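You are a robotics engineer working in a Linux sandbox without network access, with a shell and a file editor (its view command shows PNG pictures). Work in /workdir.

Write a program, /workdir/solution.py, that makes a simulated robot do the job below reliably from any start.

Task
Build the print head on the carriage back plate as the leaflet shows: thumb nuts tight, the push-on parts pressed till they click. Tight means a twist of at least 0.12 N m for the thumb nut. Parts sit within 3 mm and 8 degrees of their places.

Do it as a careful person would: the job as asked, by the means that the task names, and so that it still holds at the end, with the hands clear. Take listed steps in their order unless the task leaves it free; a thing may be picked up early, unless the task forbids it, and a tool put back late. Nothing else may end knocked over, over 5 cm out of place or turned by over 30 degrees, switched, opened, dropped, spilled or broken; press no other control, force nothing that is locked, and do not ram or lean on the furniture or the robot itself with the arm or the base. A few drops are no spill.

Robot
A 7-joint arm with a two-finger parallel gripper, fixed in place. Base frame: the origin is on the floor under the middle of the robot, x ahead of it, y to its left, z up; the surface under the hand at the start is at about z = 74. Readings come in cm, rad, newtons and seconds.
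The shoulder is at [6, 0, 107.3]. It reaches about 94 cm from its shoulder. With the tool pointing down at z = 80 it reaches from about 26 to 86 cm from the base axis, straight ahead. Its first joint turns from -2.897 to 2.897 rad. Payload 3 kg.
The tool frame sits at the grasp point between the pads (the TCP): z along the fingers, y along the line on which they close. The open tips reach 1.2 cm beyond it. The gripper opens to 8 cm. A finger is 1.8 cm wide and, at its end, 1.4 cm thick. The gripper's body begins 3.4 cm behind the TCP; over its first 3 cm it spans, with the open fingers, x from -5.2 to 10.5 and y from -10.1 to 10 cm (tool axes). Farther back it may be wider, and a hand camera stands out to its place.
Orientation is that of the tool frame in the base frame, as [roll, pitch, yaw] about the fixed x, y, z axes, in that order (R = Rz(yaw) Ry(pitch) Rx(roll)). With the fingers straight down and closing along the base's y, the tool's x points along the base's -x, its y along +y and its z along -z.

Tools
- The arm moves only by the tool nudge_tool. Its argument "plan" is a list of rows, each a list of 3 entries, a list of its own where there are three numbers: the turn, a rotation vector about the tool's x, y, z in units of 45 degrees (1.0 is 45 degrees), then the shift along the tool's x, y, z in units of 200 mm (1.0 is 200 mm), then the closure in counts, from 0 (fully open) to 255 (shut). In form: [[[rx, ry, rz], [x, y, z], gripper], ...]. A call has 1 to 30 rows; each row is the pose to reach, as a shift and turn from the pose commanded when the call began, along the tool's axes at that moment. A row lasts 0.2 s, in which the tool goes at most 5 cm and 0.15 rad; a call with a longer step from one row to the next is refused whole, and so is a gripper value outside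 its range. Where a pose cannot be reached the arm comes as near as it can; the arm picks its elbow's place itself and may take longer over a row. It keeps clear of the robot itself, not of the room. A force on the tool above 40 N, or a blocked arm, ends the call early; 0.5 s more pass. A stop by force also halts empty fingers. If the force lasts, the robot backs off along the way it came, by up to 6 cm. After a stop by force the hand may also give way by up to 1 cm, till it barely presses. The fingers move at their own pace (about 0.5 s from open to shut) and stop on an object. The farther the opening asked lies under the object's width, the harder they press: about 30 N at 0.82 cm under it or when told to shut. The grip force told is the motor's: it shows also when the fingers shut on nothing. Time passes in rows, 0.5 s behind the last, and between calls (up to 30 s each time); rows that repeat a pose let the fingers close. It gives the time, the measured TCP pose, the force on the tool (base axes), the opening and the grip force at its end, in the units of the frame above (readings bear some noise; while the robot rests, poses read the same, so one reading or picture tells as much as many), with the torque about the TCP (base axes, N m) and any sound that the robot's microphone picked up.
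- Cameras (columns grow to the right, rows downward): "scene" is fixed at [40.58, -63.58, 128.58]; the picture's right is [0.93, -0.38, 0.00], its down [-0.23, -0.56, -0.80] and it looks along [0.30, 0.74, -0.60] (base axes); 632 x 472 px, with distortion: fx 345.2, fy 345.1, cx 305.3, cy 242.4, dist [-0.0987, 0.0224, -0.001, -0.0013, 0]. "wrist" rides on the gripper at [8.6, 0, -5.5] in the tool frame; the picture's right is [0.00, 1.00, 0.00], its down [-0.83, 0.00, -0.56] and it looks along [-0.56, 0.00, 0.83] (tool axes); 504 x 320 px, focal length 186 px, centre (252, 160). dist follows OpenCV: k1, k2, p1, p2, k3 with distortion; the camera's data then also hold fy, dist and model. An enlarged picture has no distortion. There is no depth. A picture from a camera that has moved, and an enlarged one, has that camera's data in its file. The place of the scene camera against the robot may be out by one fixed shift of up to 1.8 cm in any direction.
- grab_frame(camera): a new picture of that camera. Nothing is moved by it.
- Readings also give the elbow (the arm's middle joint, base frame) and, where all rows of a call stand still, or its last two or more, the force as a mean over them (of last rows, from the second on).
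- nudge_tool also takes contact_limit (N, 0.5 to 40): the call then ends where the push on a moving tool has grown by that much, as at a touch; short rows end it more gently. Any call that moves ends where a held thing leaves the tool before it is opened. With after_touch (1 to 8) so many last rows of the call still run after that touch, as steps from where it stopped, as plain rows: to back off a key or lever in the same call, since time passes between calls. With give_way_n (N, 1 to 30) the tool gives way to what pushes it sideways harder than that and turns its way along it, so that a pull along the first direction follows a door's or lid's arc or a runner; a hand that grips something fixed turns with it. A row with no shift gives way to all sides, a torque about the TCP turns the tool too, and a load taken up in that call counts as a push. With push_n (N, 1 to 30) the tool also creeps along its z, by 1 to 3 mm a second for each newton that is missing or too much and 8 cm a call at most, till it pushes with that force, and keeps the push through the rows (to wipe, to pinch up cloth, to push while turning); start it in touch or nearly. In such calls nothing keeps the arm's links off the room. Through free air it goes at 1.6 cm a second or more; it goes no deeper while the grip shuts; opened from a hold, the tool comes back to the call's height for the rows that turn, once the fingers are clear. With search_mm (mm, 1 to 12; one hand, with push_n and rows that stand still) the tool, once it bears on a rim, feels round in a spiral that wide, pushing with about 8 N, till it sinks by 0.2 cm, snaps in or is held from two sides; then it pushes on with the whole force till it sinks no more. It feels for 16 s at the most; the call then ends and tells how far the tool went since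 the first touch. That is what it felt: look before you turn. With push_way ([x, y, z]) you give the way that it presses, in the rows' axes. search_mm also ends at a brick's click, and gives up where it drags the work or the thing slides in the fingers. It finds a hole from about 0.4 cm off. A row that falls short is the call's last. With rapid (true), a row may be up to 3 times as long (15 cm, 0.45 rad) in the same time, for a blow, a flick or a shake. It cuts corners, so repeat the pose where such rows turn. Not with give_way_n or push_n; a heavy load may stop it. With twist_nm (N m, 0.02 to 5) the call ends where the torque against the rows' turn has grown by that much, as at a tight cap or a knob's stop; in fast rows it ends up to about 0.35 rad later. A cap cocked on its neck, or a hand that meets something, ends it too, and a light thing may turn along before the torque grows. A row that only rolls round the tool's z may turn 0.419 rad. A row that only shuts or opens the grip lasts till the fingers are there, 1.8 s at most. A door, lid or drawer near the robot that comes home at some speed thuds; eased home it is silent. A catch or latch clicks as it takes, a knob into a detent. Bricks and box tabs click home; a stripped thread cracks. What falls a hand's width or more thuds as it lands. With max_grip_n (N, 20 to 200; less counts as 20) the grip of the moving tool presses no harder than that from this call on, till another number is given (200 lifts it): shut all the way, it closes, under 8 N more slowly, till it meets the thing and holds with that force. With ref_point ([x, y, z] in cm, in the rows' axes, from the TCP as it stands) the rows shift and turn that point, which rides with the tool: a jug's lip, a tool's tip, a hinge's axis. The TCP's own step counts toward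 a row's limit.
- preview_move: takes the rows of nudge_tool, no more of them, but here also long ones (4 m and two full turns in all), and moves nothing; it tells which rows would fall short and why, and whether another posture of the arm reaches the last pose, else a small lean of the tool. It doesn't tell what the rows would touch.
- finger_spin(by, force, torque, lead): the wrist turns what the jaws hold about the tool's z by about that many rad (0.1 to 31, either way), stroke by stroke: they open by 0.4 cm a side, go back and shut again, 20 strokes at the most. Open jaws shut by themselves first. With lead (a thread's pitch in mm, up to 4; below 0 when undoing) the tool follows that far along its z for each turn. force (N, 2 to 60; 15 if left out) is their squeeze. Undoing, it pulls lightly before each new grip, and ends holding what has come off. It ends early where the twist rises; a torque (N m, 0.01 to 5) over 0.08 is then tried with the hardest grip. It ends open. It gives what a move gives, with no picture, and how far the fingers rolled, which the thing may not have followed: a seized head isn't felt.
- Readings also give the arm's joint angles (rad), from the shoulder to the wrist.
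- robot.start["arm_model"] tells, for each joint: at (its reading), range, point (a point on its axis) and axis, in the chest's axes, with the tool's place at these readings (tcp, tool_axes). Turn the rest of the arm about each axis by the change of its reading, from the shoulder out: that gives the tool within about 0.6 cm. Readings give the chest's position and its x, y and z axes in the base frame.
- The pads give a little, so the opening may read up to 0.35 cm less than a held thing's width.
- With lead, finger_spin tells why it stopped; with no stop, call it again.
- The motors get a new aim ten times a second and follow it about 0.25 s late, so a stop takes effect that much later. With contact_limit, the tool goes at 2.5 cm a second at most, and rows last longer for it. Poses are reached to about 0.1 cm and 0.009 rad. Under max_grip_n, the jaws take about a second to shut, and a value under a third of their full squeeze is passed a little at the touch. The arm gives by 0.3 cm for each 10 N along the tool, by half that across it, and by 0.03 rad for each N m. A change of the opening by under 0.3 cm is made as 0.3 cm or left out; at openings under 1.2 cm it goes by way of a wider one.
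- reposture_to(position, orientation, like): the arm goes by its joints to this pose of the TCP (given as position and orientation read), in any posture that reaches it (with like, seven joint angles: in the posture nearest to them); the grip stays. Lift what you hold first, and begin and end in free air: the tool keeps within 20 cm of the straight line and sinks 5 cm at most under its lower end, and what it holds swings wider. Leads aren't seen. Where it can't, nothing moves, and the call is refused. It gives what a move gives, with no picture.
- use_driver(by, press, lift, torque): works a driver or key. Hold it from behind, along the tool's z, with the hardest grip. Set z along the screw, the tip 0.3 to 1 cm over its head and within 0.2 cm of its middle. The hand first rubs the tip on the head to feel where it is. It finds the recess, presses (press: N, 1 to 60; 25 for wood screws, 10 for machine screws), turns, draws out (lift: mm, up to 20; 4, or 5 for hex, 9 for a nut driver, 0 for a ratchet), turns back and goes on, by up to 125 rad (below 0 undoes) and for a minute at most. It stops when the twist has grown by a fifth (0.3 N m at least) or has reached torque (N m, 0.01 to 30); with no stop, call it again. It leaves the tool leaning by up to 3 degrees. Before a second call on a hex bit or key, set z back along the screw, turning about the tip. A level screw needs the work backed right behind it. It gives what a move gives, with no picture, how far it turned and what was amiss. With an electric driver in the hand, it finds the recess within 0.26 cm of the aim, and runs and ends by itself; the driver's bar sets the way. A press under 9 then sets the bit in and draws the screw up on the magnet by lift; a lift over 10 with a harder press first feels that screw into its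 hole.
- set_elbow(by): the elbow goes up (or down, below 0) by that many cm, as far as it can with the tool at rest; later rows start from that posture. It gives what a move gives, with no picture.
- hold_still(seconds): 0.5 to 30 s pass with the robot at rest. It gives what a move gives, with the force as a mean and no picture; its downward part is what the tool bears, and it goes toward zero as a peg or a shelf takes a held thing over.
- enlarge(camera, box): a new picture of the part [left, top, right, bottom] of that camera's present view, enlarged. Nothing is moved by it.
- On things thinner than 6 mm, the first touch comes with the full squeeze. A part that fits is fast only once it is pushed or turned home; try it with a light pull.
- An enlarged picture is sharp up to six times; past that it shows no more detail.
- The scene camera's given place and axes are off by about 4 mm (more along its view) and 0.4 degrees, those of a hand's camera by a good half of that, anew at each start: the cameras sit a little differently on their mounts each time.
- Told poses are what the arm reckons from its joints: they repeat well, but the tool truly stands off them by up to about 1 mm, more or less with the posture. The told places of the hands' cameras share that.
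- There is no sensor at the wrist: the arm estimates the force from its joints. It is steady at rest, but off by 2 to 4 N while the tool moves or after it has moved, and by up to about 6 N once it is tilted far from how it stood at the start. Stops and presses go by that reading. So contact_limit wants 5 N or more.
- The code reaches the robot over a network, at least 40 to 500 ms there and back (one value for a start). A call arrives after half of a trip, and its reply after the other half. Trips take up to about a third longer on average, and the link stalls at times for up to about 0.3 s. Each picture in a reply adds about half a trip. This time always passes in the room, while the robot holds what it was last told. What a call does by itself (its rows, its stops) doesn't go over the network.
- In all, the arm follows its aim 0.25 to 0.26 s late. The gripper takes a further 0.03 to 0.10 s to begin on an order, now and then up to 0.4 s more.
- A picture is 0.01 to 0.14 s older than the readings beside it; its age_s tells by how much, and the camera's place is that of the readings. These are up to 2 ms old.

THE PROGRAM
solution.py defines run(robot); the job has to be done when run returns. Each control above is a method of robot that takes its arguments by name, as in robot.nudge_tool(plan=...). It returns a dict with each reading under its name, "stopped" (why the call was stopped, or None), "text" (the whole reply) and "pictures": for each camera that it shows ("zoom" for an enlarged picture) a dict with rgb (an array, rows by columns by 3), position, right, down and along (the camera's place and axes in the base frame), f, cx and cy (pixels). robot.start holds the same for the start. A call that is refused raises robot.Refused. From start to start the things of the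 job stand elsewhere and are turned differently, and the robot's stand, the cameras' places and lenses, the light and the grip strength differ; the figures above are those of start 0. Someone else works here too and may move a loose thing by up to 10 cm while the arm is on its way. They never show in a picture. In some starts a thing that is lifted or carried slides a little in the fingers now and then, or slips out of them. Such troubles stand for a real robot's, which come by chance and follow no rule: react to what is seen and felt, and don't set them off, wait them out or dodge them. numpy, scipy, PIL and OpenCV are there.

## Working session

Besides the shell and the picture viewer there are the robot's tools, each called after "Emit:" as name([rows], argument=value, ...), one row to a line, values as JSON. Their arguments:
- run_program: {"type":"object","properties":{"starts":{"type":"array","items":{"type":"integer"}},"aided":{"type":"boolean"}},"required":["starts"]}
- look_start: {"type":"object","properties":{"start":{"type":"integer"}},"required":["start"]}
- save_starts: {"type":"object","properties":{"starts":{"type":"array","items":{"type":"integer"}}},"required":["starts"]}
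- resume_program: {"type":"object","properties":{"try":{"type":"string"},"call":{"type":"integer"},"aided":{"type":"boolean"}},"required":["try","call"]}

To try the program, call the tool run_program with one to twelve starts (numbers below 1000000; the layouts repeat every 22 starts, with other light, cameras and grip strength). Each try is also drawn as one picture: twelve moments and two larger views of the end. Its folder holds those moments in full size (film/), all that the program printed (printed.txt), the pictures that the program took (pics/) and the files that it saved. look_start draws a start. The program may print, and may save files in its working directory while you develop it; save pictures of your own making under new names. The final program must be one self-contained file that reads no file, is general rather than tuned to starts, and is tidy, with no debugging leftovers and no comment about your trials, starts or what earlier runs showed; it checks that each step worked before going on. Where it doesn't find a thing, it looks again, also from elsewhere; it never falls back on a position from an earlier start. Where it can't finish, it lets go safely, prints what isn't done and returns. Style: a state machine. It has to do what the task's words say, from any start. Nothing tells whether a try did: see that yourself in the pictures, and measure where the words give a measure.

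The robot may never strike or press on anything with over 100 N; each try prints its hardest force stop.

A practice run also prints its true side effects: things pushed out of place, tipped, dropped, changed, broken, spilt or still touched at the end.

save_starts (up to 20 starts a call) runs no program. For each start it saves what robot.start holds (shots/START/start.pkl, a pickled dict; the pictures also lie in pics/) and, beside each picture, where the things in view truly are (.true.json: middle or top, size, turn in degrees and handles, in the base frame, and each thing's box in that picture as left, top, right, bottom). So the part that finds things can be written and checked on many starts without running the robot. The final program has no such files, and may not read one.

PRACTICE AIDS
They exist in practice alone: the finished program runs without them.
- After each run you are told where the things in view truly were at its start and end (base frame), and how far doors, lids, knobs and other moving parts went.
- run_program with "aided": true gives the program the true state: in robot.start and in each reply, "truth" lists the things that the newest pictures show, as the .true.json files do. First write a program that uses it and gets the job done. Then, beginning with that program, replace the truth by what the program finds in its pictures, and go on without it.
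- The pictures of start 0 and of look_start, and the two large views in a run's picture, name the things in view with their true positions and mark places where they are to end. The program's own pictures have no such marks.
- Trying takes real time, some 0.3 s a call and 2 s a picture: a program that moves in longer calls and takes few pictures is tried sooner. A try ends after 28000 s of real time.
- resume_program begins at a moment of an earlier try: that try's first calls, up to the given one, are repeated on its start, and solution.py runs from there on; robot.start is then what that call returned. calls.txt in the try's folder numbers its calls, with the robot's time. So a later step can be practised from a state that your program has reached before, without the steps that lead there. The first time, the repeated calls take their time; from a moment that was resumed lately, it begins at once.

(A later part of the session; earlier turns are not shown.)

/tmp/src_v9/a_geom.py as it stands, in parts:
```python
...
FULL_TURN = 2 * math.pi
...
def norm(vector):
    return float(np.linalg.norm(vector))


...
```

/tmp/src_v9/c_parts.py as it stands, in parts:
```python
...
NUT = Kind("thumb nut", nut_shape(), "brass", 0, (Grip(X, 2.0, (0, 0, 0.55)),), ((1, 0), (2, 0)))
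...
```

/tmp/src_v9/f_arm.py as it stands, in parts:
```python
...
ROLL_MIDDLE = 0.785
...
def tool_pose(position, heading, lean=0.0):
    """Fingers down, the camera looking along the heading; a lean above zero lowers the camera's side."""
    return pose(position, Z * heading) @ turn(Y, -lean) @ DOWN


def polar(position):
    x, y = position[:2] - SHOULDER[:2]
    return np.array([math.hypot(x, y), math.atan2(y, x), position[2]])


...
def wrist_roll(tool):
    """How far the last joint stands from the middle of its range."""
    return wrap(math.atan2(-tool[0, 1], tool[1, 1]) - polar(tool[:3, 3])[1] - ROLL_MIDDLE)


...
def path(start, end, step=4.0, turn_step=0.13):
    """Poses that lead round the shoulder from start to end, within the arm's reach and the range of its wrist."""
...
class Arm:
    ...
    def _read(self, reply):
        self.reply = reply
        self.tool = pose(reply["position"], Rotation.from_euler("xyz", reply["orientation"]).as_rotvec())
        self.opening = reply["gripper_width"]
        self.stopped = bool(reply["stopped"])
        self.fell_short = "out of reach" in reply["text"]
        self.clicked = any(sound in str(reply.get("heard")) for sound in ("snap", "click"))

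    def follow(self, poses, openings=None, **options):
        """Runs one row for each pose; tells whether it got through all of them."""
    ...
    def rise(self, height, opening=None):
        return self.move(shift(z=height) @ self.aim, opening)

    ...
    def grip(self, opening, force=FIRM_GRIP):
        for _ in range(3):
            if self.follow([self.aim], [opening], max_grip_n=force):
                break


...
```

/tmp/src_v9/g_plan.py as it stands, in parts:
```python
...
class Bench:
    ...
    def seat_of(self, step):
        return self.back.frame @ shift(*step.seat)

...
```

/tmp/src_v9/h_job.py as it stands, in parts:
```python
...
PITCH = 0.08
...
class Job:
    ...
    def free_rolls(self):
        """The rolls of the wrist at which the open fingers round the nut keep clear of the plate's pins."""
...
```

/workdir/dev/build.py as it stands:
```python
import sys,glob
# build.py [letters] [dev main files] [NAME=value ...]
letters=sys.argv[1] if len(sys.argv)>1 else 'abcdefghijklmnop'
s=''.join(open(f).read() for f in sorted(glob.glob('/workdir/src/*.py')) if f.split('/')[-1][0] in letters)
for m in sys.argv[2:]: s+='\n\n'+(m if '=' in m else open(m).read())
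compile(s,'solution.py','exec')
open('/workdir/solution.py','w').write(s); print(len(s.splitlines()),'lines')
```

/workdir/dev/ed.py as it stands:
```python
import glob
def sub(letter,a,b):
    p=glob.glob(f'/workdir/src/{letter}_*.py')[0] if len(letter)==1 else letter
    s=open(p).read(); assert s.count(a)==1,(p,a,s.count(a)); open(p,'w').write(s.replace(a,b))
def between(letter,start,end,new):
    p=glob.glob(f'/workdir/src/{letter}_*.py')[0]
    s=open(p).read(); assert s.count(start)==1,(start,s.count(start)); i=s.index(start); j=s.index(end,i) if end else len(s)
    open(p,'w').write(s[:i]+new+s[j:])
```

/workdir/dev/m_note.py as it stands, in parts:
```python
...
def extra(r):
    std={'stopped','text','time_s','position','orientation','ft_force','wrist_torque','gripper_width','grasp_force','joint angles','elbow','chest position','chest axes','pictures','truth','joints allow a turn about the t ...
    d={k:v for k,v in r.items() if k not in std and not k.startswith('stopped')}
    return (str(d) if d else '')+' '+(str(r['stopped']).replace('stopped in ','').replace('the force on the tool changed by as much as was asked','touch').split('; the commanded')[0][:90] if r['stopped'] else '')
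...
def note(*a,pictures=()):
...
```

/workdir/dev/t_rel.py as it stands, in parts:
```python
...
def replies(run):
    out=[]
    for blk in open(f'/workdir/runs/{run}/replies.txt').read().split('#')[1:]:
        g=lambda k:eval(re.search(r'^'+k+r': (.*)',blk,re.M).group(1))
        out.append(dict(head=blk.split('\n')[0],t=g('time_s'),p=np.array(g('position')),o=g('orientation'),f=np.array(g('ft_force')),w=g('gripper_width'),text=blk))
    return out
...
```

```bash
cd /workdir; grep -n "twist_nm" runs/037_start208/replies.txt | sed -n '18,20p'; n=$(grep -n "twist_nm" runs/037_start208/replies.txt | sed -n '20p' | cut -d: -f1); sed -n "$n,+62p" runs/037_start208/replies.txt | grep -v chest | cut -c1-200
```

```text
2561:#253 nudge_tool {'plan': 14, 'twist_nm': 0.32, 'max_grip_n': 30}
2587:#255 nudge_tool {'plan': 14, 'twist_nm': 0.32, 'max_grip_n': 30}
2613:#257 nudge_tool {'plan': 14, 'twist_nm': 0.32, 'max_grip_n': 30}
#257 nudge_tool {'plan': 14, 'twist_nm': 0.32, 'max_grip_n': 30}
time_s: 467.9
position: [13.08, 64.01, 80.09]
orientation: [3.14, -0.003, 2.834]
ft_force: [0.6, -1.1, -0.2]
wrist_torque: [0.09, -0.13, 0.02]
gripper_width: 1.89
grasp_force: 25.6
joint angles: [1.367, 0.677, 0.098, 1.833, -0.098, 0.634, 1.827]
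elbow: [10.5, 25.82, 126.81]
joints allow a turn about the tool's z of: [0.873, -5.934]
#258 nudge_tool {'plan': 13}
time_s: 471.3
position: [13.04, 64.07, 80.92]
orientation: [3.136, 0.0, 1.061]
ft_force: [0.6, 0.0, -0.6]
wrist_torque: [0.11, -0.23, 0.01]
gripper_width: 2.58
grasp_force: 0.1
joint angles: [0.7, 0.932, 0.864, 1.772, -0.909, 0.894, -2.217]
elbow: [23.8, 23.19, 121.82]
joints allow a turn about the tool's z of: [5.411, -1.571]
#259 nudge_tool {'plan': 14, 'twist_nm': 0.32, 'max_grip_n': 30}
time_s: 473.4
position: [13.1, 64.01, 80.01]
orientation: [3.138, 0.002, 1.044]
ft_force: [0.2, -2.2, 0.2]
wrist_torque: [0.33, 0.02, 0.11]
gripper_width: 1.91
grasp_force: 26.3
joint angles: [0.709, 0.942, 0.846, 1.768, -0.911, 0.878, -2.199]
elbow: [23.79, 23.4, 121.4]
joints allow a turn about the tool's z of: [5.236, -1.571]
stopped in row 5: the torque grew by the amount asked; the commanded pose is now the measured one
#260 nudge_tool {'plan': 3}
time_s: 474.9
position: [13.12, 64.0, 80.86]
orientation: [3.138, 0.0, 1.049]
ft_force: [0.0, -1.5, -0.1]
wrist_torque: [0.24, -0.2, -0.22]
gripper_width: 2.61
grasp_force: 0.1
joint angles: [0.7, 0.927, 0.859, 1.775, -0.901, 0.888, -2.21]
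elbow: [23.79, 23.19, 121.9]
joints allow a turn about the tool's z of: [5.236, -1.571]
#261 nudge_tool {'plan': 14, 'twist_nm': 0.32, 'max_grip_n': 30}
time_s: 476.9
position: [13.09, 64.03, 80.01]
orientation: [3.14, 0.002, 1.0]
ft_force: [-1.2, -1.2, 0.3]
wrist_torque: [0.1, -0.13, 0.08]
gripper_width: 1.91
grasp_force: 25.5
joint angles: [0.716, 0.937, 0.84, 1.768, -0.899, 0.873, -2.162]
elbow: [23.71, 23.5, 121.6]
```

```bash
cd /workdir; cat dev/m_screw.py; cut -c1-260 runs/012_start0/printed.txt | tail -50; for r in 013 014 015; do ls -d runs/${r}_*; done
```

```text
import pickle,time
def run(robot):
    arm=Arm(robot); t0=time.time()
    def say(tag):
        r=arm.reply
        print(tag,f"t={r['time_s']:.1f}",np.round(arm.tool[:3,3],2),'roll',round(wrist_roll(arm.tool),3),'w',r['gripper_width'],r['grasp_force'],'F',r['ft_force'],'T',r['wrist_torque'],'q',r['joint angles'][2],r['joint angles'][6],{k:v for k,v in r.items() if 'sound' in k or 'heard' in k},(r['stopped'] or '')[:70],round(time.time()-t0),flush=True)
    say('start'); arm.closure=255
    centre=np.array([63.98,21.1]); z=arm.tool[2,3]; az=polar(arm.tool[:3,3])[1]
    def at(roll,h): return tool_pose((*centre,h),az+ROLL_MIDDLE+roll)
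    def send(items,**o):
        rows=[]
        for p,c in items:
            arm.closure=c; rows+=arm._rows([p])
        arm._read(robot.nudge_tool(plan=rows,**o)); arm.aim=items[-1][0]
        if arm.reply['stopped']: arm.aim=arm.tool
    def rolls(a,b): return np.linspace(a,b,math.ceil(abs(a-b)/.41)+1)[1:]
    # pin direction: world (63.9,18.2) -> -y ; fingers along tool y
    def clear(roll): return abs(wrap(az+ROLL_MIDDLE+roll+math.pi/2+math.pi/2,math.pi))
    hi=max(r for r in np.arange(1,2.55,.02) if clear(r)>.6); lo=min(r for r in np.arange(-2.55,-1,.02) if clear(r)>.6)
    print('range',hi,lo)
    r0=wrist_roll(arm.tool); centre=arm.tool[:2,3].copy(); OPEN=closure_for(2.6)
    total=0; stops=0
    def shot(n):
        d=robot.enlarge(camera='wrist',box=[210,200,294,253])['pictures']['zoom']; pickle.dump((d,arm.tool),open(f's{n}.pkl','wb'))
    for k in range(17):
        first=[(at(r0,z),255)] if k==0 else [(at(hi,z),OPEN),(at(hi,z),OPEN),(at(hi,z),255)]
        a=r0 if k==0 else hi
        if k==0: centre=np.array([63.98,21.1]); first=[(at(r0,z),255)]
        try: send(first+[(at(r,z),255) for r in rolls(a,lo)],twist_nm=.3)
        except robot.Refused as e: print('refused',e); return
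        now=wrist_roll(arm.tool); total+=a-now; say(f'fwd{k} total {total:.1f}'); stopped=arm.reply['stopped']
        if stopped:
            stops+=1; print([l for l in arm.reply['text'].split('\n')[11:]]); arm._read(robot.hold_still(seconds=.5)); say('held')
        top=79.1+1.45
        if stopped:
            send([(arm.aim,OPEN)]); say('opened')
            send([(at(now,top),OPEN)]+[(at(r,top),OPEN) for r in rolls(now,hi)])
        else: send([(at(lo,z),OPEN),(at(lo,top),OPEN)]+[(at(r,top),OPEN) for r in rolls(lo,hi)])
        say('back'); shot(k)
        z=max(80.04-total/6.283*.09+.2,79.1+.65)
        if total>62 or stops>3: break
gave up: no grasp {} stopped=None
done 12 real 1865 cpu 17
runs/013_start0
runs/014_start0
runs/015_start0
runs/015_start1
```

```bash
cd /workdir; cat > /tmp/nuts.py <<'E'
import glob,re,collections
rows=[];false=collections.Counter()
for f in sorted(glob.glob('runs/0[23]*/log.txt')):
    cur=None
    for l in open(f):
        w=l.split()
        if len(w)<2: continue
        if w[1]=='started': cur=dict(f=f,left=float(w[2]),s=[],low=low)
        elif w[1]=='lower': low=float(w[2])
        elif w[1]=='stroke' and cur:
            try: cur['s'].append((float(w[2]),float(w[3]),int(w[4])))
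            except ValueError: pass
        elif w[1]=='CHECK' and 'thumb' in l and cur and cur['s']:
            z=float(re.findall(r'\[([^\]]*)\]',l)[1].split()[2]); rows.append((cur['s'][-1][0],z,cur['low'],f[5:-8],cur['s'][-4:]))
            for left,rolled,st in cur['s']:
                if left>0.13: false[st>0]+=1
            cur=None
rows.sort()
print(len(rows),false)
print(collections.Counter(round(r[0],2) for r in rows))
for r in rows[:8]+rows[-22:]: print(r)
E
python3 /tmp/nuts.py; grep -h "^[0-9]* jig " runs/03[57]*/log.txt | awk '{print $NF}' | tr '\n' ' '; for d in runs/03[57]*; do grep -m1 gripped $d/log.txt | awk '{printf "%s ",$4}'; done
```

```text
148 Counter({False: 723, True: 41})
Counter({-0.01: 44, -0.0: 42, -0.02: 16, -0.03: 9, -0.06: 5, 0.03: 5, 0.01: 3, -0.16: 2, -0.07: 2, -0.05: 2, 0.04: 2, 0.11: 2, 0.12: 2, 0.41: 2, -0.14: 1, -0.12: 1, -0.11: 1, 0.02: 1, 0.06: 1, 0.1: 1, 0.14: 1, 0.18: 1, 0.23: 1, 0.4: 1})
(-0.16, 0.03, 0.45, '037_start206', [(-0.06, 5.1, 0), (-0.13, 5.1, 0), (-0.15, 1.99, 1), (-0.16, 0.48, 2)])
(-0.16, 0.09, 0.51, '037_start202', [(-0.07, 0.26, 1), (-0.12, 4.25, 0), (-0.16, 2.98, 1), (-0.16, 0.02, 2)])
(-0.14, 0.11, 0.49, '035_start167', [(-0.06, 5.1, 0), (-0.13, 5.09, 0), (-0.13, 0.41, 1), (-0.14, 0.33, 2)])
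(-0.12, 0.06, 0.47, '021_start9', [(-0.06, 0.42, 1), (-0.11, 4.0, 0), (-0.11, 0.1, 1), (-0.12, 0.32, 2)])
(-0.11, 0.07, 0.47, '020_start10', [(-0.05, 4.0, 0), (-0.1, 4.0, 0), (-0.1, 0.19, 1), (-0.11, 0.18, 2)])
(-0.07, -0.01, 0.47, '020_start10', [(0.0, 0.15, 1), (-0.06, 4.49, 0), (-0.06, 0.03, 1), (-0.07, 0.91, 2)])
(-0.07, 0.11, 0.48, '024_start16', [(0.06, 5.1, 0), (-0.0, 5.1, 1), (-0.07, 5.08, 1), (-0.07, 0.04, 2)])
(-0.06, 0.01, 0.48, '024_start15', [(-0.0, 2.86, 1), (-0.06, 4.19, 0), (-0.06, 0.28, 1), (-0.06, 0.27, 2)])
(0.01, 0.1, 0.49, '020_start11', [(0.12, 4.45, 0), (0.06, 4.45, 0), (0.01, 4.45, 0), (0.01, 0.0, 1)])
(0.01, 0.12, 0.51, '035_start139', [(0.12, 4.4, 0), (0.07, 4.4, 0), (0.01, 4.41, 0), (0.01, 0.01, 1)])
(0.02, 0.11, 0.48, '024_start14', [(0.13, 4.3, 0), (0.07, 4.3, 0), (0.02, 4.3, 0), (0.02, -0.0, 1)])
(0.03, 0.08, 0.45, '021_start12', [(0.14, 4.25, 0), (0.08, 4.25, 0), (0.03, 4.25, 0), (0.03, 0.0, 1)])
(0.03, 0.08, 0.48, '037_start204', [(0.14, 4.21, 0), (0.09, 4.2, 0), (0.03, 4.2, 0), (0.03, 0.0, 1)])
(0.03, 0.1, 0.47, '024_start14', [(0.09, 4.1, 0), (0.04, 4.1, 0), (0.03, 0.89, 1), (0.03, -0.0, 2)])
(0.03, 0.15, 0.49, '035_start6', [(0.14, 4.2, 0), (0.09, 4.2, 0), (0.03, 4.2, 0), (0.03, 0.0, 1)])
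(0.03, 0.19, 0.47, '020_start11', [(0.13, 4.16, 0), (0.08, 4.15, 0), (0.03, 4.15, 0), (0.03, 0.0, 1)])
(0.04, 0.11, 0.47, '020_start2', [(0.15, 4.1, 0), (0.09, 4.1, 0), (0.04, 4.1, 0), (0.04, 0.0, 1)])
(0.04, 0.14, 0.51, '037_start200', [(0.15, 4.1, 0), (0.09, 4.1, 0), (0.04, 4.1, 0), (0.04, 0.0, 1)])
(0.06, 0.16, 0.48, '024_start14', [(0.19, 5.11, 0), (0.13, 5.1, 0), (0.06, 5.1, 0), (0.06, 0.0, 1)])
(0.1, 0.2, 0.47, '037_start208', [(0.15, 4.01, 0), (0.1, 4.0, 0), (0.1, 0.0, 1), (0.1, 0.35, 2)])
(0.11, 0.16, 0.53, '037_start210', [(0.21, 3.95, 0), (0.16, 3.96, 0), (0.11, 3.96, 0), (0.11, -0.0, 1)])
(0.11, 0.19, 0.45, '021_start14', [(0.18, 4.31, 0), (0.12, 4.3, 0), (0.11, 0.99, 1), (0.11, -0.0, 2)])
(0.12, 0.18, 0.5, '037_start203', [(0.19, 4.05, 0), (0.14, 4.06, 0), (0.12, 1.35, 1), (0.12, 0.13, 2)])
(0.12, 0.21, 0.45, '037_start208', [(0.17, 4.5, 0), (0.12, 4.5, 0), (0.12, 0.01, 1), (0.12, 0.05, 2)])
(0.14, 0.17, 0.51, '037_start208', [(0.2, 4.7, 0), (0.14, 4.7, 0), (0.14, -0.0, 1), (0.14, -0.0, 2)])
(0.18, 0.27, 0.49, '037_start210', [(0.26, 5.1, 0), (0.2, 5.1, 0), (0.2, 0.03, 1), (0.18, 0.87, 2)])
(0.23, 0.23, 0.51, '037_start210', [(0.35, 4.46, 0), (0.29, 4.45, 0), (0.23, 4.45, 0), (0.23, 0.0, 1)])
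(0.4, 0.5, 0.47, '037_start208', [(0.41, 4.2, 0), (0.41, 0.02, 1), (0.4, 0.48, 2)])
(0.41, 0.47, 0.47, '037_start201', [(0.41, 3.6, 1), (0.41, 0.15, 2)])
(0.41, 0.5, 0.5, '037_start210', [(0.41, 4.26, 0), (0.41, 0.01, 1), (0.41, -0.0, 2)])
-0.79 0.00 -0.78 0.00 -0.78 0.00 -3.11 0.00 0.10 -1.57 0.10 1.57 -1.57 0.00 -0.78 0.00 -0.79 0.10 -1.57 0.00 -0.79 0.10 -1.57 0.20 1.53 -1.57 0.00 -0.78 0.00 2.37 -0.78 0.00 -1.57 0.00 -0.78 0.10 -0.00 0.10 -0.79 0.00 -1.57 0.00 -1.57 0.00 32.30 30.10 31.30 29.10 35.90 39.80 26.70 34.70 30.00 38.30 43.90 26.10 34.10 33.00 26.30 41.10 26.10 30.20 28.90 35.20 
```

```bash
cd /workdir; for s in 202 206 207; do grep -A7 "twist_nm" runs/037_start$s/replies.txt | grep grasp_force | awk '{printf "%s ",$2}' | cut -c1-150; echo; done; grep -E "stroke|started|CHECK thumb|-- call" runs/037_start206/log.txt | sed -n '/started/,/xxxx/p' | cut -c1-130 | head -56; cat runs/012_start0/*.txt | grep -i -E "rolled|spin" | head -8 | cut -c1-400
```

```text
28.8 29.7 28.4 29.1 27.7 28.1 28.7 28.3 29.0 22.4 23.8 28.2 27.8 28.1 28.2 28.2 27.9 28.0 29.4 26.4 23.5 23.6 22.6 22.8 27.6 28.1 28.1 28.5 28.6 29.0 

26.8 27.2 26.8 26.8 26.9 26.7 26.3 27.0 26.9 27.7 0.1 27.0 26.8 27.2 27.1 27.0 27.0 27.0 27.0 26.5 27.1 27.4 26.5 27.1 26.5 27.5 27.2 26.8 26.7 26.6 2

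24.4 26.4 27.1 26.1 27.8 27.1 27.3 22.3 21.9 26.5 25.8 26.8 27.1 26.6 26.7 26.9 24.3 26.8 22.6 26.9 26.7 26.6 26.5 28.0 26.7 24.7 23.4 22.4 0.0 23.8 2

261 started 0.46 1.93 [-2.30 -3.70 1.70]  
269 stroke 0.41 3.95 0 1.93 [-3.40 -1.20 2.00] [-.02 .08 -.09]  
278 stroke 0.36 3.96 0 1.89 [-5.80 -1.40 2.30] [-.04 .00 .05]  
285 stroke 0.31 3.95 0 1.93 [-4.20 -.40 .30] [-.03 .01 .10]  
292 stroke 0.26 3.95 0 1.89 [-4.70 -1.60 1.20] [.04 -.04 .06]  
302 stroke 0.21 3.95 0 1.93 [-4.10 -4.00 1.30] [.04 .07 .16]  
309 stroke 0.16 3.95 0 1.89 [-3.20 -1.50 .40] [.00 -.15 .01]  
317 stroke 0.11 3.95 0 1.93 [-4.00 -3.10 1.40] [.14 -.05 -.01]  
324 stroke 0.06 3.95 0 1.89 [-5.80 -2.00 2.40] [.21 .07 .13]  
332 stroke 0.01 3.95 0 1.89 [-5.70 -3.70 1.70] [.09 -.07 .11]  
338 stroke -0.01 1.25 1 1.89 [-2.00 .70 .30] [-.05 -.12 -.04]  row 7: the torque grew by the amount asked
341 stroke -0.01 0.00 2 2.59 [-2.00 .30 .10] [.10 -.08 .09]  row 2: the torque grew by the amount asked
343 CHECK thumb nut 0.87 [139.00] [-.07 -.13 .03 .009 -.008 -.000] #61
-- call 201 real 876
367 started 0.46 1.89 [-6.20 -1.00 .50]  
374 stroke 0.41 4.25 0 1.89 [-.80 -1.50 1.30] [.28 .18 .10]  
381 stroke 0.35 4.25 0 1.93 [-2.10 -.80 1.60] [.07 -.03 .12]  
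389 stroke 0.30 4.25 0 1.93 [-1.50 -1.60 1.10] [.01 .08 .11]  
397 stroke 0.24 4.25 0 1.93 [-2.10 -.70 1.70] [-.04 -.14 -.02]  
404 stroke 0.19 4.25 0 1.89 [-1.20 .40 1.20] [-.08 .01 -.06]  
412 stroke 0.14 4.25 0 1.89 [-2.30 .00 .80] [.06 -.27 -.07]  
419 stroke 0.08 4.25 0 1.89 [-2.30 -.80 .60] [.07 -.15 .11]  
427 stroke 0.03 4.25 0 1.89 [-2.40 .90 1.00] [-.06 -.24 .12]  
433 stroke -0.00 2.34 1 1.89 [-2.30 1.70 1.00] [-.05 -.03 .11]  row 11: the torque grew by the amount asked
438 stroke -0.00 0.01 2 1.89 [-1.50 .50 -.20] [-.01 -.18 .01]  row 4: the torque grew by the amount asked
441 CHECK thumb nut 0.91 [140.00] [-.06 .00 .07 -.000 -.003 .000] #66
-- call 236 real 1308
459 started 0.46 1.93 [-2.70 1.40 1.90]  
467 stroke 0.39 5.10 0 1.89 [-2.00 .00 .00] [.18 .02 .12]  
475 stroke 0.33 5.10 0 1.89 [-2.50 1.00 1.00] [-.10 -.08 .16]  
483 stroke 0.26 5.10 0 1.93 [-.90 1.40 .20] [-.11 .03 .00]  
492 stroke 0.20 5.11 0 1.93 [-1.00 -.60 1.30] [-.05 -.01 -.01]  
500 stroke 0.13 5.10 0 1.89 [-1.40 1.40 2.50] [-.05 -.03 .02]  
509 stroke 0.07 5.11 0 1.89 [-2.20 .90 1.20] [.06 -.25 .00]  
517 stroke 0.00 5.10 0 1.93 [-1.90 -.80 1.10] [.18 -.01 .04]  
528 stroke -0.06 5.10 0 1.89 [-1.30 1.40 2.20] [-.03 -.40 .23]  
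538 stroke -0.13 5.10 0 1.89 [.20 1.20 .00] [.00 .02 .22]  
546 stroke -0.15 1.99 1 1.93 [-2.30 .40 1.40] [.07 -.05 .18]  row 10: the torque grew by the amount asked
550 stroke -0.16 0.48 2 1.93 [-2.30 1.10 .60] [.06 -.11 .17]  row 6: the torque grew by the amount asked
552 CHECK thumb nut 0.94 [140.00] [-.04 -.01 .03 -.001 .005 -.000] #71
-- call 273 real 1867
579 started 0.46 1.89 [-1.80 2.40 2.10]  
588 stroke 0.40 4.45 0 1.93 [-2.10 1.20 1.20] [.14 -.17 .01]  
596 stroke 0.35 4.46 0 1.89 [-5.30 .90 3.90] [-.12 .00 -.06]  
604 stroke 0.29 4.45 0 1.93 [-1.40 1.40 1.30] [-.07 -.05 .07]  
612 stroke 0.23 4.45 0 1.89 [-4.40 .30 4.50] [.10 .08 .09]  
619 stroke 0.18 4.45 0 1.93 [-2.50 1.20 .50] [.07 -.28 -.02]  
628 stroke 0.12 4.45 0 1.89 [-1.70 3.10 1.50] [.10 -.10 .15]  
637 stroke 0.06 4.46 0 1.93 [-3.60 3.80 2.40] [.21 -.01 -.07]  
647 stroke 0.01 4.45 0 1.89 [-2.40 3.80 .90] [-.17 -.10 .02]  
653 stroke -0.01 0.98 1 1.89 [-1.60 1.20 1.90] [.08 -.04 .02]  row 7: the torque grew by the amount asked
656 stroke -0.01 0.01 2 1.93 [-.20 1.00 1.00] [-.05 -.06 .02]  row 4: the torque grew by the amount asked
659 CHECK thumb nut 0.86 [141.00] [.04 .01 .08 -.006 -.005 .000] #76
-- call 308 real 2358
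-- call 321 real 2444
-- call 338 real 2504
207 349.5 s finger_spin
208 418.5 s finger_spin
209 472.5 s finger_spin
210 535.6 s finger_spin
211 605.7 s finger_spin
227 688.0 s finger_spin
228 758.6 s finger_spin
229 815.4 s finger_spin
```

```bash
cd /workdir; cat > dev/m_slip.py <<'E'
def _experiment(self):
    arm=self.arm; robot=arm.robot
    self.step=[s for s in self.steps if s.thing is not None][-1]; seat=self.bench.seat_of(self.step)
    middle=polar(seat[:3,3])[1]+ROLL_MIDDLE; last,*_,first=self.free_rolls()
    at=lambda roll,tips: tool_pose(seat[:3,3]+Z*(tips+1.2),middle+roll)
    def sweep(a,b,tips): return [at(r,tips) for r in np.linspace(a,b,math.ceil(abs(b-a)/0.41)+1)[1:]]
    def back(to):
        roll=wrist_roll(arm.aim); b=[arm.aim,*path(arm.aim,at(roll,1.5)),*sweep(roll,to,1.5)]; arm.follow(b,[2.6]*len(b))
    def yaw():
        r=robot.enlarge(camera='wrist',box=[150,120,354,250]); t=[x for x in r.get('truth',[]) if 'nut' in x['name']]
        t=min(t,key=lambda x:norm(np.subtract(x['centre'],seat[:3,3]))) if t else None
        return t and (t['yaw'],t['centre'][2])
    back(first); print('start',yaw())
    for k in range(2):
        s=[at(first,.55)]*3+sweep(first,first-2,.55); arm.follow(s,[2.6]*2+[0]*(len(s)-2),max_grip_n=30); T=arm.reply['wrist_torque'][2]
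        back(first); print('slip',T,yaw(),extra(arm.reply))
    # threshold curves: short sweeps with the grip already shut
    for name,opening in (('free',2.6),('tight',0)):
        res={}
        for rep in range(5):
            back(first); arm.follow([at(first,.55)]*3,[2.6]*2+[opening],max_grip_n=30); arm.grip(opening,30)
            for th in (0.1,0.15,0.2,0.25,0.3):
                roll=wrist_roll(arm.aim)
                arm.follow([arm.aim]*3)
                arm.follow(sweep(roll,roll-0.75,.55),twist_nm=th); res.setdefault(th,[]).append((int(arm.stopped),arm.reply['wrist_torque'][2]))
        print(name,{th:(sum(a for a,b in v),round(float(np.mean([b for a,b in v])),2)) for th,v in res.items()},arm.reply['grasp_force'])
    back(first); print('after',yaw())
    mid=[r for r in self.free_rolls() if r>first-1.2]; mid=mid[len(mid)//2]
    for tq in (0.13,0.16,0.2):
        back(mid); arm.follow([at(mid,.55)]*2,[2.6]*2)
        t=arm.reply['time_s']; r=robot.finger_spin(by=0.6,force=30,torque=tq,lead=0.8); arm._read(r); arm.aim=arm.tool
        print('spin',tq,round(r['time_s']-t),round(wrist_roll(arm.tool)-mid,2),arm.opening,r['text'].split('\n')[-4:],)
        arm.asked_opening=2.6
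    back(mid); print('end',yaw())
    raise StopIteration
Job.choose=_experiment
E
python3 dev/build.py abcdefgh dev/m_note.py dev/m_slip.py "RESUME=[('037_start206',201)]"
```

```text
2540 lines
```

Emit:
resume_program(try="037_start206", call=201, aided=true)

```text
start 206: the program ran to its end; ended at 516 s after 136 calls; force stops 0; side effects: none; picture: runs/038_start206/film.png
truly, at the start (base frame, cm): wheel spacer middle [60.8, 30.0, 74.5], turned 39.0 degrees; carriage wheel middle [48.8, 31.3, 74.5], turned 77.0 degrees; wheel spacer middle [56.7, 0.0, 74.5], turned -84.0 degrees; carriage wheel middle [65.2, 31.9, 74.5], turned 179.0 degrees; wheel spacer middle [61.6, 35.9, 74.5], turned -79.0 degrees; carriage wheel middle [64.7, 26.2, 74.5], turned 64.0 degrees; wheel spacer middle [52.4, 8.7, 74.5], turned 156.0 degrees; carriage wheel middle [69.4, 17.6, 74.5], turned -113.0 degrees; carriage front plate middle [58.0, -9.1, 75.4], turned -90.0 degrees; hot end middle [70.8, 6.2, 75.1], turned -51.0 degrees; hot end fan middle [76.1, 16.1, 74.5], turned 68.0 degrees; thumb nut middle [42.3, 26.5, 74.6], turned 16.0 degrees; thumb nut middle [35.4, 23.8, 74.6], turned 7.0 degrees; thumb nut middle [70.6, 24.6, 74.6], turned 72.0 degrees; thumb nut middle [44.6, 14.9, 74.6], turned -132.0 degrees; hot end clamp middle [78.5, 5.8, 74.5], turned 118.0 degrees
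truly, at the end (base frame, cm): wheel spacer middle [64.0, 16.2, 75.5], turned 101.0 degrees; carriage wheel middle [64.1, 16.2, 76.5], turned 164.0 degrees; carriage wheel middle [58.0, 6.0, 76.5], turned -9.0 degrees; carriage front plate middle [60.6, 11.6, 78.4], turned -90.0 degrees; hot end middle [70.8, 6.2, 75.1], turned -51.0 degrees; hot end fan middle [76.1, 16.1, 74.5], turned 68.0 degrees; thumb nut middle [64.1, 16.1, 78.8], turned 14.0 degrees; thumb nut middle [35.4, 23.8, 74.6], turned 7.0 degrees; thumb nut middle [70.6, 24.6, 74.6], turned 72.0 degrees; thumb nut middle [44.6, 14.9, 74.6], turned -132.0 degrees; hot end clamp middle [78.5, 5.8, 74.5], turned 118.0 degrees; fan shroud middle [68.9, -18.6, 76.3], turned 89.0 degrees; fan guard middle [39.2, -0.3, 74.4], turned 51.0 degrees; yellow air duct middle [73.0, -4.2, 75.1], turned 146.0 degrees; green air duct middle [74.3, -11.1, 75.1], turned -45.0 degrees; carriage back plate middle [61.1, 11.5, 76.7], turned -90.0 degrees
start (-1.0, 78.8)
slip 0.18 (-1.0, 78.8)  
slip -0.01 (-2.0, 78.8)  
free {0.1: (2, 0.04), 0.15: (1, 0.08), 0.2: (0, 0.05), 0.25: (0, 0.1), 0.3: (1, 0.1)} 0.1
Stopping: a move was refused (row 1 steps farther than a row can; nothing moved)
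Not fitted: thumb nut, thumb nut, thumb nut, hot end, clamp, yellow duct, green duct, shroud, fan, guard
done 10 real 1306 cpu 2
```

```bash
cd /workdir; python3 - <<'E'
import re
t=open('runs/038_start206/replies.txt').read().split('#')[1:]
for b in t[:9]+t[-22:]:
    L=b.split('\n'); d=dict(l.split(': ',1) for l in L[1:] if ': ' in l)
    print(L[0][:75].ljust(75),d.get('time_s'),d.get('position'),d.get('orientation'),d.get('wrist_torque','').split()[-1:],d.get('gripper_width'),[l[:22] for l in L if l.startswith('stopped')])
E
```

```text
202 nudge_tool {'plan': 3}                                                  344.1 [64.1, 16.25, 80.8] [3.138, 0.001, -0.685] ['0.08]'] 2.59 []
204 nudge_tool {'plan': 8, 'max_grip_n': 30}                                346.9 [64.17, 16.19, 79.83] [-3.14, -0.003, -2.684] ['0.18]'] 1.93 []
205 nudge_tool {'plan': 7}                                                  349.1 [64.15, 16.22, 80.82] [3.136, 0.0, -0.674] ['-0.02]'] 2.62 []
207 nudge_tool {'plan': 8, 'max_grip_n': 30}                                351.9 [64.21, 16.19, 79.85] [-3.14, 0.002, -2.683] ['-0.01]'] 1.93 []
208 nudge_tool {'plan': 7}                                                  354.2 [64.11, 16.24, 80.81] [3.138, -0.005, -0.672] ['0.04]'] 2.62 []
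210 nudge_tool {'plan': 2}                                                  355.4 [64.14, 16.25, 80.83] [3.14, -0.003, -0.682] ['0.14]'] 2.62 []
211 nudge_tool {'plan': 3, 'max_grip_n': 30}                                356.7 [64.12, 16.25, 79.87] [3.14, -0.003, -0.682] ['-0.01]'] 2.62 []
212 nudge_tool {'plan': 1, 'max_grip_n': 30}                                357.5 [64.12, 16.24, 79.87] [3.14, -0.003, -0.682] ['-0.01]'] 2.62 []
213 nudge_tool {'plan': 3}                                                  358.7 [64.12, 16.24, 79.87] [3.14, -0.003, -0.682] ['-0.01]'] 2.62 []
315 nudge_tool {'plan': 3, 'max_grip_n': 30}                                490.3 [64.11, 16.18, 79.86] [3.138, -0.001, -0.69] ['0.08]'] 1.89 []
316 nudge_tool {'plan': 1, 'max_grip_n': 30}                                491.1 [64.11, 16.18, 79.86] [3.138, -0.001, -0.69] ['0.09]'] 1.89 []
317 nudge_tool {'plan': 3}                                                  492.4 [64.11, 16.19, 79.86] [3.138, -0.001, -0.69] ['0.11]'] 1.89 []
318 nudge_tool {'plan': 2, 'twist_nm': 0.1}                                 493.4 [64.04, 16.14, 79.82] [3.138, 0.0, -0.825] ['0.14]'] 1.89 ['stopped in row 2: the ']
319 nudge_tool {'plan': 3}                                                  494.6 [64.04, 16.14, 79.82] [3.137, 0.002, -0.825] ['0.11]'] 1.89 []
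320 nudge_tool {'plan': 2, 'twist_nm': 0.15}                                495.5 [64.05, 16.11, 79.82] [3.135, 0.0, -0.855] ['0.14]'] 1.89 ['stopped in row 2: the ']
321 nudge_tool {'plan': 3}                                                  496.7 [64.09, 16.09, 79.81] [3.136, 0.003, -0.855] ['0.25]'] 1.89 []
322 nudge_tool {'plan': 2, 'twist_nm': 0.2}                                 498.2 [64.05, 16.19, 79.79] [3.133, 0.0, -1.595] ['0.25]'] 1.93 []
323 nudge_tool {'plan': 3}                                                  499.4 [64.06, 16.22, 79.78] [3.133, 0.0, -1.595] ['0.24]'] 1.93 []
324 nudge_tool {'plan': 2, 'twist_nm': 0.25}                                500.5 [64.15, 16.21, 79.8] [3.138, 0.002, -2.349] ['-0.05]'] 1.89 []
325 nudge_tool {'plan': 3}                                                  501.7 [64.15, 16.21, 79.8] [3.138, 0.002, -2.351] ['-0.02]'] 1.89 []
326 nudge_tool {'plan': 2, 'twist_nm': 0.3}                                 502.7 [64.16, 16.2, 79.8] [3.138, 0.004, -2.524] ['0.14]'] 1.93 ['stopped in row 2: the ']
327 nudge_tool {'plan': 7}                                                  504.9 [64.11, 16.21, 80.84] [3.142, -0.002, -0.681] ['-0.05]'] 2.59 []
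328 nudge_tool {'plan': 3, 'max_grip_n': 30}                                506.5 [64.08, 16.18, 79.8] [-3.141, -0.002, -0.688] ['0.19]'] 1.89 []
329 nudge_tool {'plan': 1, 'max_grip_n': 30}                                507.4 [64.08, 16.18, 79.8] [-3.141, -0.002, -0.688] ['0.19]'] 1.89 []
330 nudge_tool {'plan': 3}                                                  508.6 [64.08, 16.18, 79.8] [-3.141, -0.002, -0.688] ['0.18]'] 1.89 []
331 nudge_tool {'plan': 2, 'twist_nm': 0.1}                                 509.7 [64.06, 16.12, 79.79] [3.138, 0.002, -0.928] ['0.12]'] 1.93 ['stopped in row 2: the ']
332 nudge_tool {'plan': 3}                                                  510.9 [64.05, 16.12, 79.79] [3.14, 0.0, -0.928] ['0.12]'] 1.89 []
333 nudge_tool {'plan': 2, 'twist_nm': 0.15}                                511.9 [64.09, 16.01, 79.8] [3.138, 0.0, -1.024] ['0.08]'] 1.89 ['stopped in row 2: the ']
334 nudge_tool {'plan': 3}                                                  513.1 [64.09, 16.01, 79.8] [3.138, 0.0, -1.024] ['0.09]'] 1.89 []
336 nudge_tool {'plan': 1, 'max_grip_n': 100}                               514.3 [64.09, 15.99, 79.8] [3.138, 0.0, -1.03] ['-0.05]'] 2.48 []
337 nudge_tool {'plan': 4}                                                  515.9 [64.08, 16.03, 94.01] [3.14, 0.0, -1.03] ['0.02]'] 2.48 []
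```

```bash
cd /workdir; python3 - <<'E'
s=open('dev/m_slip.py').read()
i=s.index("    for k in range(2):"); j=s.index("    back(first); print('after'")
s=s[:i]+'''    def stroke(opening,by,**o):
        arm.follow([at(first,.55)]*3,[2.6]*2+[opening],max_grip_n=30)
        arm.follow(sweep(first,first-by,.55),**o); r=(int(arm.stopped),round(first-wrist_roll(arm.tool),2),arm.reply['wrist_torque'][2]); back(first); return r
    for th in (0.12,0.17,0.22,0.27,0.33):
        free=[stroke(2.6,1.6,twist_nm=th) for _ in range(8)]
        print(th,'free',sum(f[0] for f in free),'of 8; T',round(np.mean([f[2] for f in free]),2),'yaw',yaw()[0])
        out=[]
        for _ in range(6):
            r=stroke(0,1.6,twist_nm=th); out.append((*r,yaw()[0]))
        print(th,'tight',' '.join(f'{a}/{b}/{c}/{d:.0f}' for a,b,c,d in out))
        print('   plain',stroke(0,0.8),yaw()[0])
'''+s[j:]
s=s.replace("r['text'].split('\\n')[-4:],)","[l for l in r['text'].split('\\n')[9:] if 'chest' not in l],yaw())")
open('dev/m_slip.py','w').write(s)
E
python3 dev/build.py abcdefgh dev/m_note.py dev/m_slip.py "RESUME=[('037_start206',201)]"
```

```text
2538 lines
```

Emit:
resume_program(try="037_start206", call=201, aided=true)

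```text
start 206: the program ran to its end; ended at 743 s after 283 calls; force stops 0; side effects: none; picture: runs/039_start206/film.png
truly, at the start (base frame, cm): wheel spacer middle [60.8, 30.0, 74.5], turned 39.0 degrees; carriage wheel middle [48.8, 31.3, 74.5], turned 77.0 degrees; wheel spacer middle [56.7, 0.0, 74.5], turned -84.0 degrees; carriage wheel middle [65.2, 31.9, 74.5], turned 179.0 degrees; wheel spacer middle [61.6, 35.9, 74.5], turned -79.0 degrees; carriage wheel middle [64.7, 26.2, 74.5], turned 64.0 degrees; wheel spacer middle [52.4, 8.7, 74.5], turned 156.0 degrees; carriage wheel middle [69.4, 17.6, 74.5], turned -113.0 degrees; carriage front plate middle [58.0, -9.1, 75.4], turned -90.0 degrees; hot end middle [70.8, 6.2, 75.1], turned -51.0 degrees; hot end fan middle [76.1, 16.1, 74.5], turned 68.0 degrees; thumb nut middle [42.3, 26.5, 74.6], turned 16.0 degrees; thumb nut middle [35.4, 23.8, 74.6], turned 7.0 degrees; thumb nut middle [70.6, 24.6, 74.6], turned 72.0 degrees; thumb nut middle [44.6, 14.9, 74.6], turned -132.0 degrees; hot end clamp middle [78.5, 5.8, 74.5], turned 118.0 degrees
truly, at the end (base frame, cm): carriage wheel middle [58.1, 5.9, 76.5], turned 0.0 degrees; carriage front plate middle [60.6, 11.5, 78.4], turned -90.0 degrees; hot end middle [70.8, 6.2, 75.1], turned -51.0 degrees; hot end fan middle [76.1, 16.1, 74.5], turned 68.0 degrees; thumb nut middle [64.1, 16.1, 78.8], turned -1.0 degrees; thumb nut middle [35.4, 23.8, 74.6], turned 7.0 degrees; thumb nut middle [70.6, 24.6, 74.6], turned 72.0 degrees; thumb nut middle [44.6, 14.9, 74.6], turned -132.0 degrees; hot end clamp middle [78.5, 5.8, 74.5], turned 118.0 degrees; fan shroud middle [68.9, -18.6, 76.3], turned 89.0 degrees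; fan guard middle [39.2, -0.3, 74.4], turned 51.0 degrees; yellow air duct middle [73.0, -4.2, 75.1], turned 146.0 degrees; green air duct middle [74.3, -11.1, 75.1], turned -45.0 degrees; carriage back plate middle [61.1, 11.5, 76.7], turned -90.0 degrees; print head leaflet middle [91.9, 11.5, 87.3], turned -90.0 degrees; fan cover middle [61.5, -27.5, 76.9], turned -180.0 degrees
start (-1.0, 78.8)
0.12 free 1 of 8; T 0.0 yaw -1.0
0.12 tight 1/0.03/0.11/3 1/0.07/-0.03/1 1/0.14/0.12/-1 1/0.15/-0.03/0 1/0.06/0.17/1 1/0.18/0.25/0
   plain (0, np.float64(0.79), 0.43) -1.0
0.17 free 0 of 8; T 0.05 yaw -1.0
0.17 tight 1/0.2/0.16/-1 1/0.23/0.11/20 1/0.22/0.08/22 1/0.74/0.16/20 1/0.53/-0.18/4 1/0.06/0.1/2
   plain (0, np.float64(0.79), 0.25) -1.0
0.22 free 0 of 8; T 0.06 yaw -1.0
0.22 tight 1/0.78/0.02/-1 0/1.6/0.08/-1 1/0.25/0.12/19 0/1.6/0.11/-2 1/0.28/0.1/17 0/1.6/0.19/-2
   plain (0, np.float64(0.79), 0.21) -1.0
0.27 free 0 of 8; T 0.05 yaw -1.0
0.27 tight 0/1.6/-0.35/-2 1/0.78/0.11/-1 0/1.6/-0.02/-2 0/1.6/0.08/-2 1/0.19/0.16/-1 0/1.59/0.04/-2
   plain (0, np.float64(0.79), 0.2) -1.0
0.33 free 0 of 8; T 0.02 yaw -1.0
0.33 tight 0/1.59/0.02/-2 0/1.6/-0.02/-2 1/0.25/0.19/-1 1/1.37/0.0/1 0/1.6/-0.04/-2 0/1.6/0.09/-1
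   plain (0, np.float64(0.8), 0.12) -2.0
after (-2.0, 78.8)
spin 0.13 11 -0.06 3.08 ['elbow: [29.6, 6.61, 129.01]', 'fingers rolled: 0.035', 'strokes: 2', 'stopped: the twist at the wrist rose to the torque asked for'] (-1.0, 78.8)
spin 0.16 10 -0.08 2.97 ['elbow: [29.49, 6.49, 129.0]', 'fingers rolled: 0.035', 'strokes: 2', 'stopped: the twist at the wrist rose to the torque asked for'] (-1.0, 78.8)
spin 0.2 10 -0.11 3.08 ['elbow: [29.51, 6.41, 129.0]', 'fingers rolled: 0.035', 'strokes: 2', 'stopped: the twist at the wrist rose to the torque asked for'] (-1.0, 78.8)
end (-1.0, 78.8)
done 10 real 1136 cpu 2
```

```bash
cd /workdir; cat > /tmp/e3.py <<'E'
exec(open('/workdir/dev/ed.py').read())
between('h','''PITCH = 0.08
''','''

class Job:''','''PITCH = 0.08
THREAD = 0.48  # how far a nut has to be screwed down
OVERTURN = 0.04  # how much farther than that it is turned, to be sure that it is down
STROKE_LIMIT = 2.55
STROKE_OPENING = 2.6
SHORT_STROKE = 1.6
MOST_STROKES = 14
TIGHT = 0.17  # N m
JAMMED = 0.6  # N m
NUT_GRIP = 30  # N; the pads then slip on a tight nut before its thread comes to harm
NUT_TOLERANCE = 0.16  # a nut that seems to stand higher is screwed down once more
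''')
between('h','''    def screw(self):
''','''    def find_on_pins''','''    def stroke(self, length, **options):
        """Goes back above the nut, grips it and turns it by the length at most; tells whether it felt no stop."""
        arm, seat = self.arm, self.bench.seat_of(self.step)
        middle = polar(seat[:3, 3])[1] + ROLL_MIDDLE
        rolls = self.free_rolls()
        first = rolls[-1]
        last = max([rolls[0]] + [roll for roll in rolls if roll < first - length])
        tips = NUT.grips[0].point[2] + max(self.left, 0)

        def at(roll, height):
            return tool_pose(seat[:3, 3] + Z * (height + 1.2), middle + roll)

        def sweep(start, end, height):
            return [at(roll, height) for roll in np.linspace(start, end, math.ceil(abs(end - start) / 0.41) + 1)[1:]]

        roll = wrist_roll(arm.aim)
        back = [arm.aim, *path(arm.aim, at(roll, 1.5)), *sweep(roll, first, 1.5)]
        arm.follow(back, [STROKE_OPENING] * len(back))
        if not arm.follow([at(first, tips)] * 3, [STROKE_OPENING, STROKE_OPENING, 0], max_grip_n=NUT_GRIP):
            return True
        through = arm.follow(sweep(first, last, tips), **options)
        self.left -= (first - wrist_roll(arm.tool)) * PITCH / FULL_TURN
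        note("stroke", self.left, first - wrist_roll(arm.tool), int(arm.stopped), arm.opening, arm.reply["grasp_force"], arm.reply["wrist_torque"][2], nut_truth(arm.reply, seat), extra(arm.reply))
        return through

    def screw(self):
        """Turns the nut down by the count of its turns, since the felt twist is too rough to go by alone."""
        for _ in range(MOST_STROKES):
            if self.left > -OVERTURN:
                self.stroke((self.left + OVERTURN) * FULL_TURN / PITCH, twist_nm=JAMMED)
        return self.tighten

    def tighten(self):
        """Turns the nut on till it resists twice running."""
        stops = 0
        for _ in range(MOST_STROKES):
            if stops < 2 and self.on_nut:
                stops = 0 if self.stroke(SHORT_STROKE, twist_nm=TIGHT) else stops + 1
        self.stroke(SHORT_STROKE)  # a stop rolls the hand back a little, so the last stroke has none
        self.fast = stops == 2 and self.on_nut
        self.arm.grip(STROKE_OPENING)
        self.arm.rise(3.2)
        return self.verify

''')
E
echo draft
```

```text
draft
```

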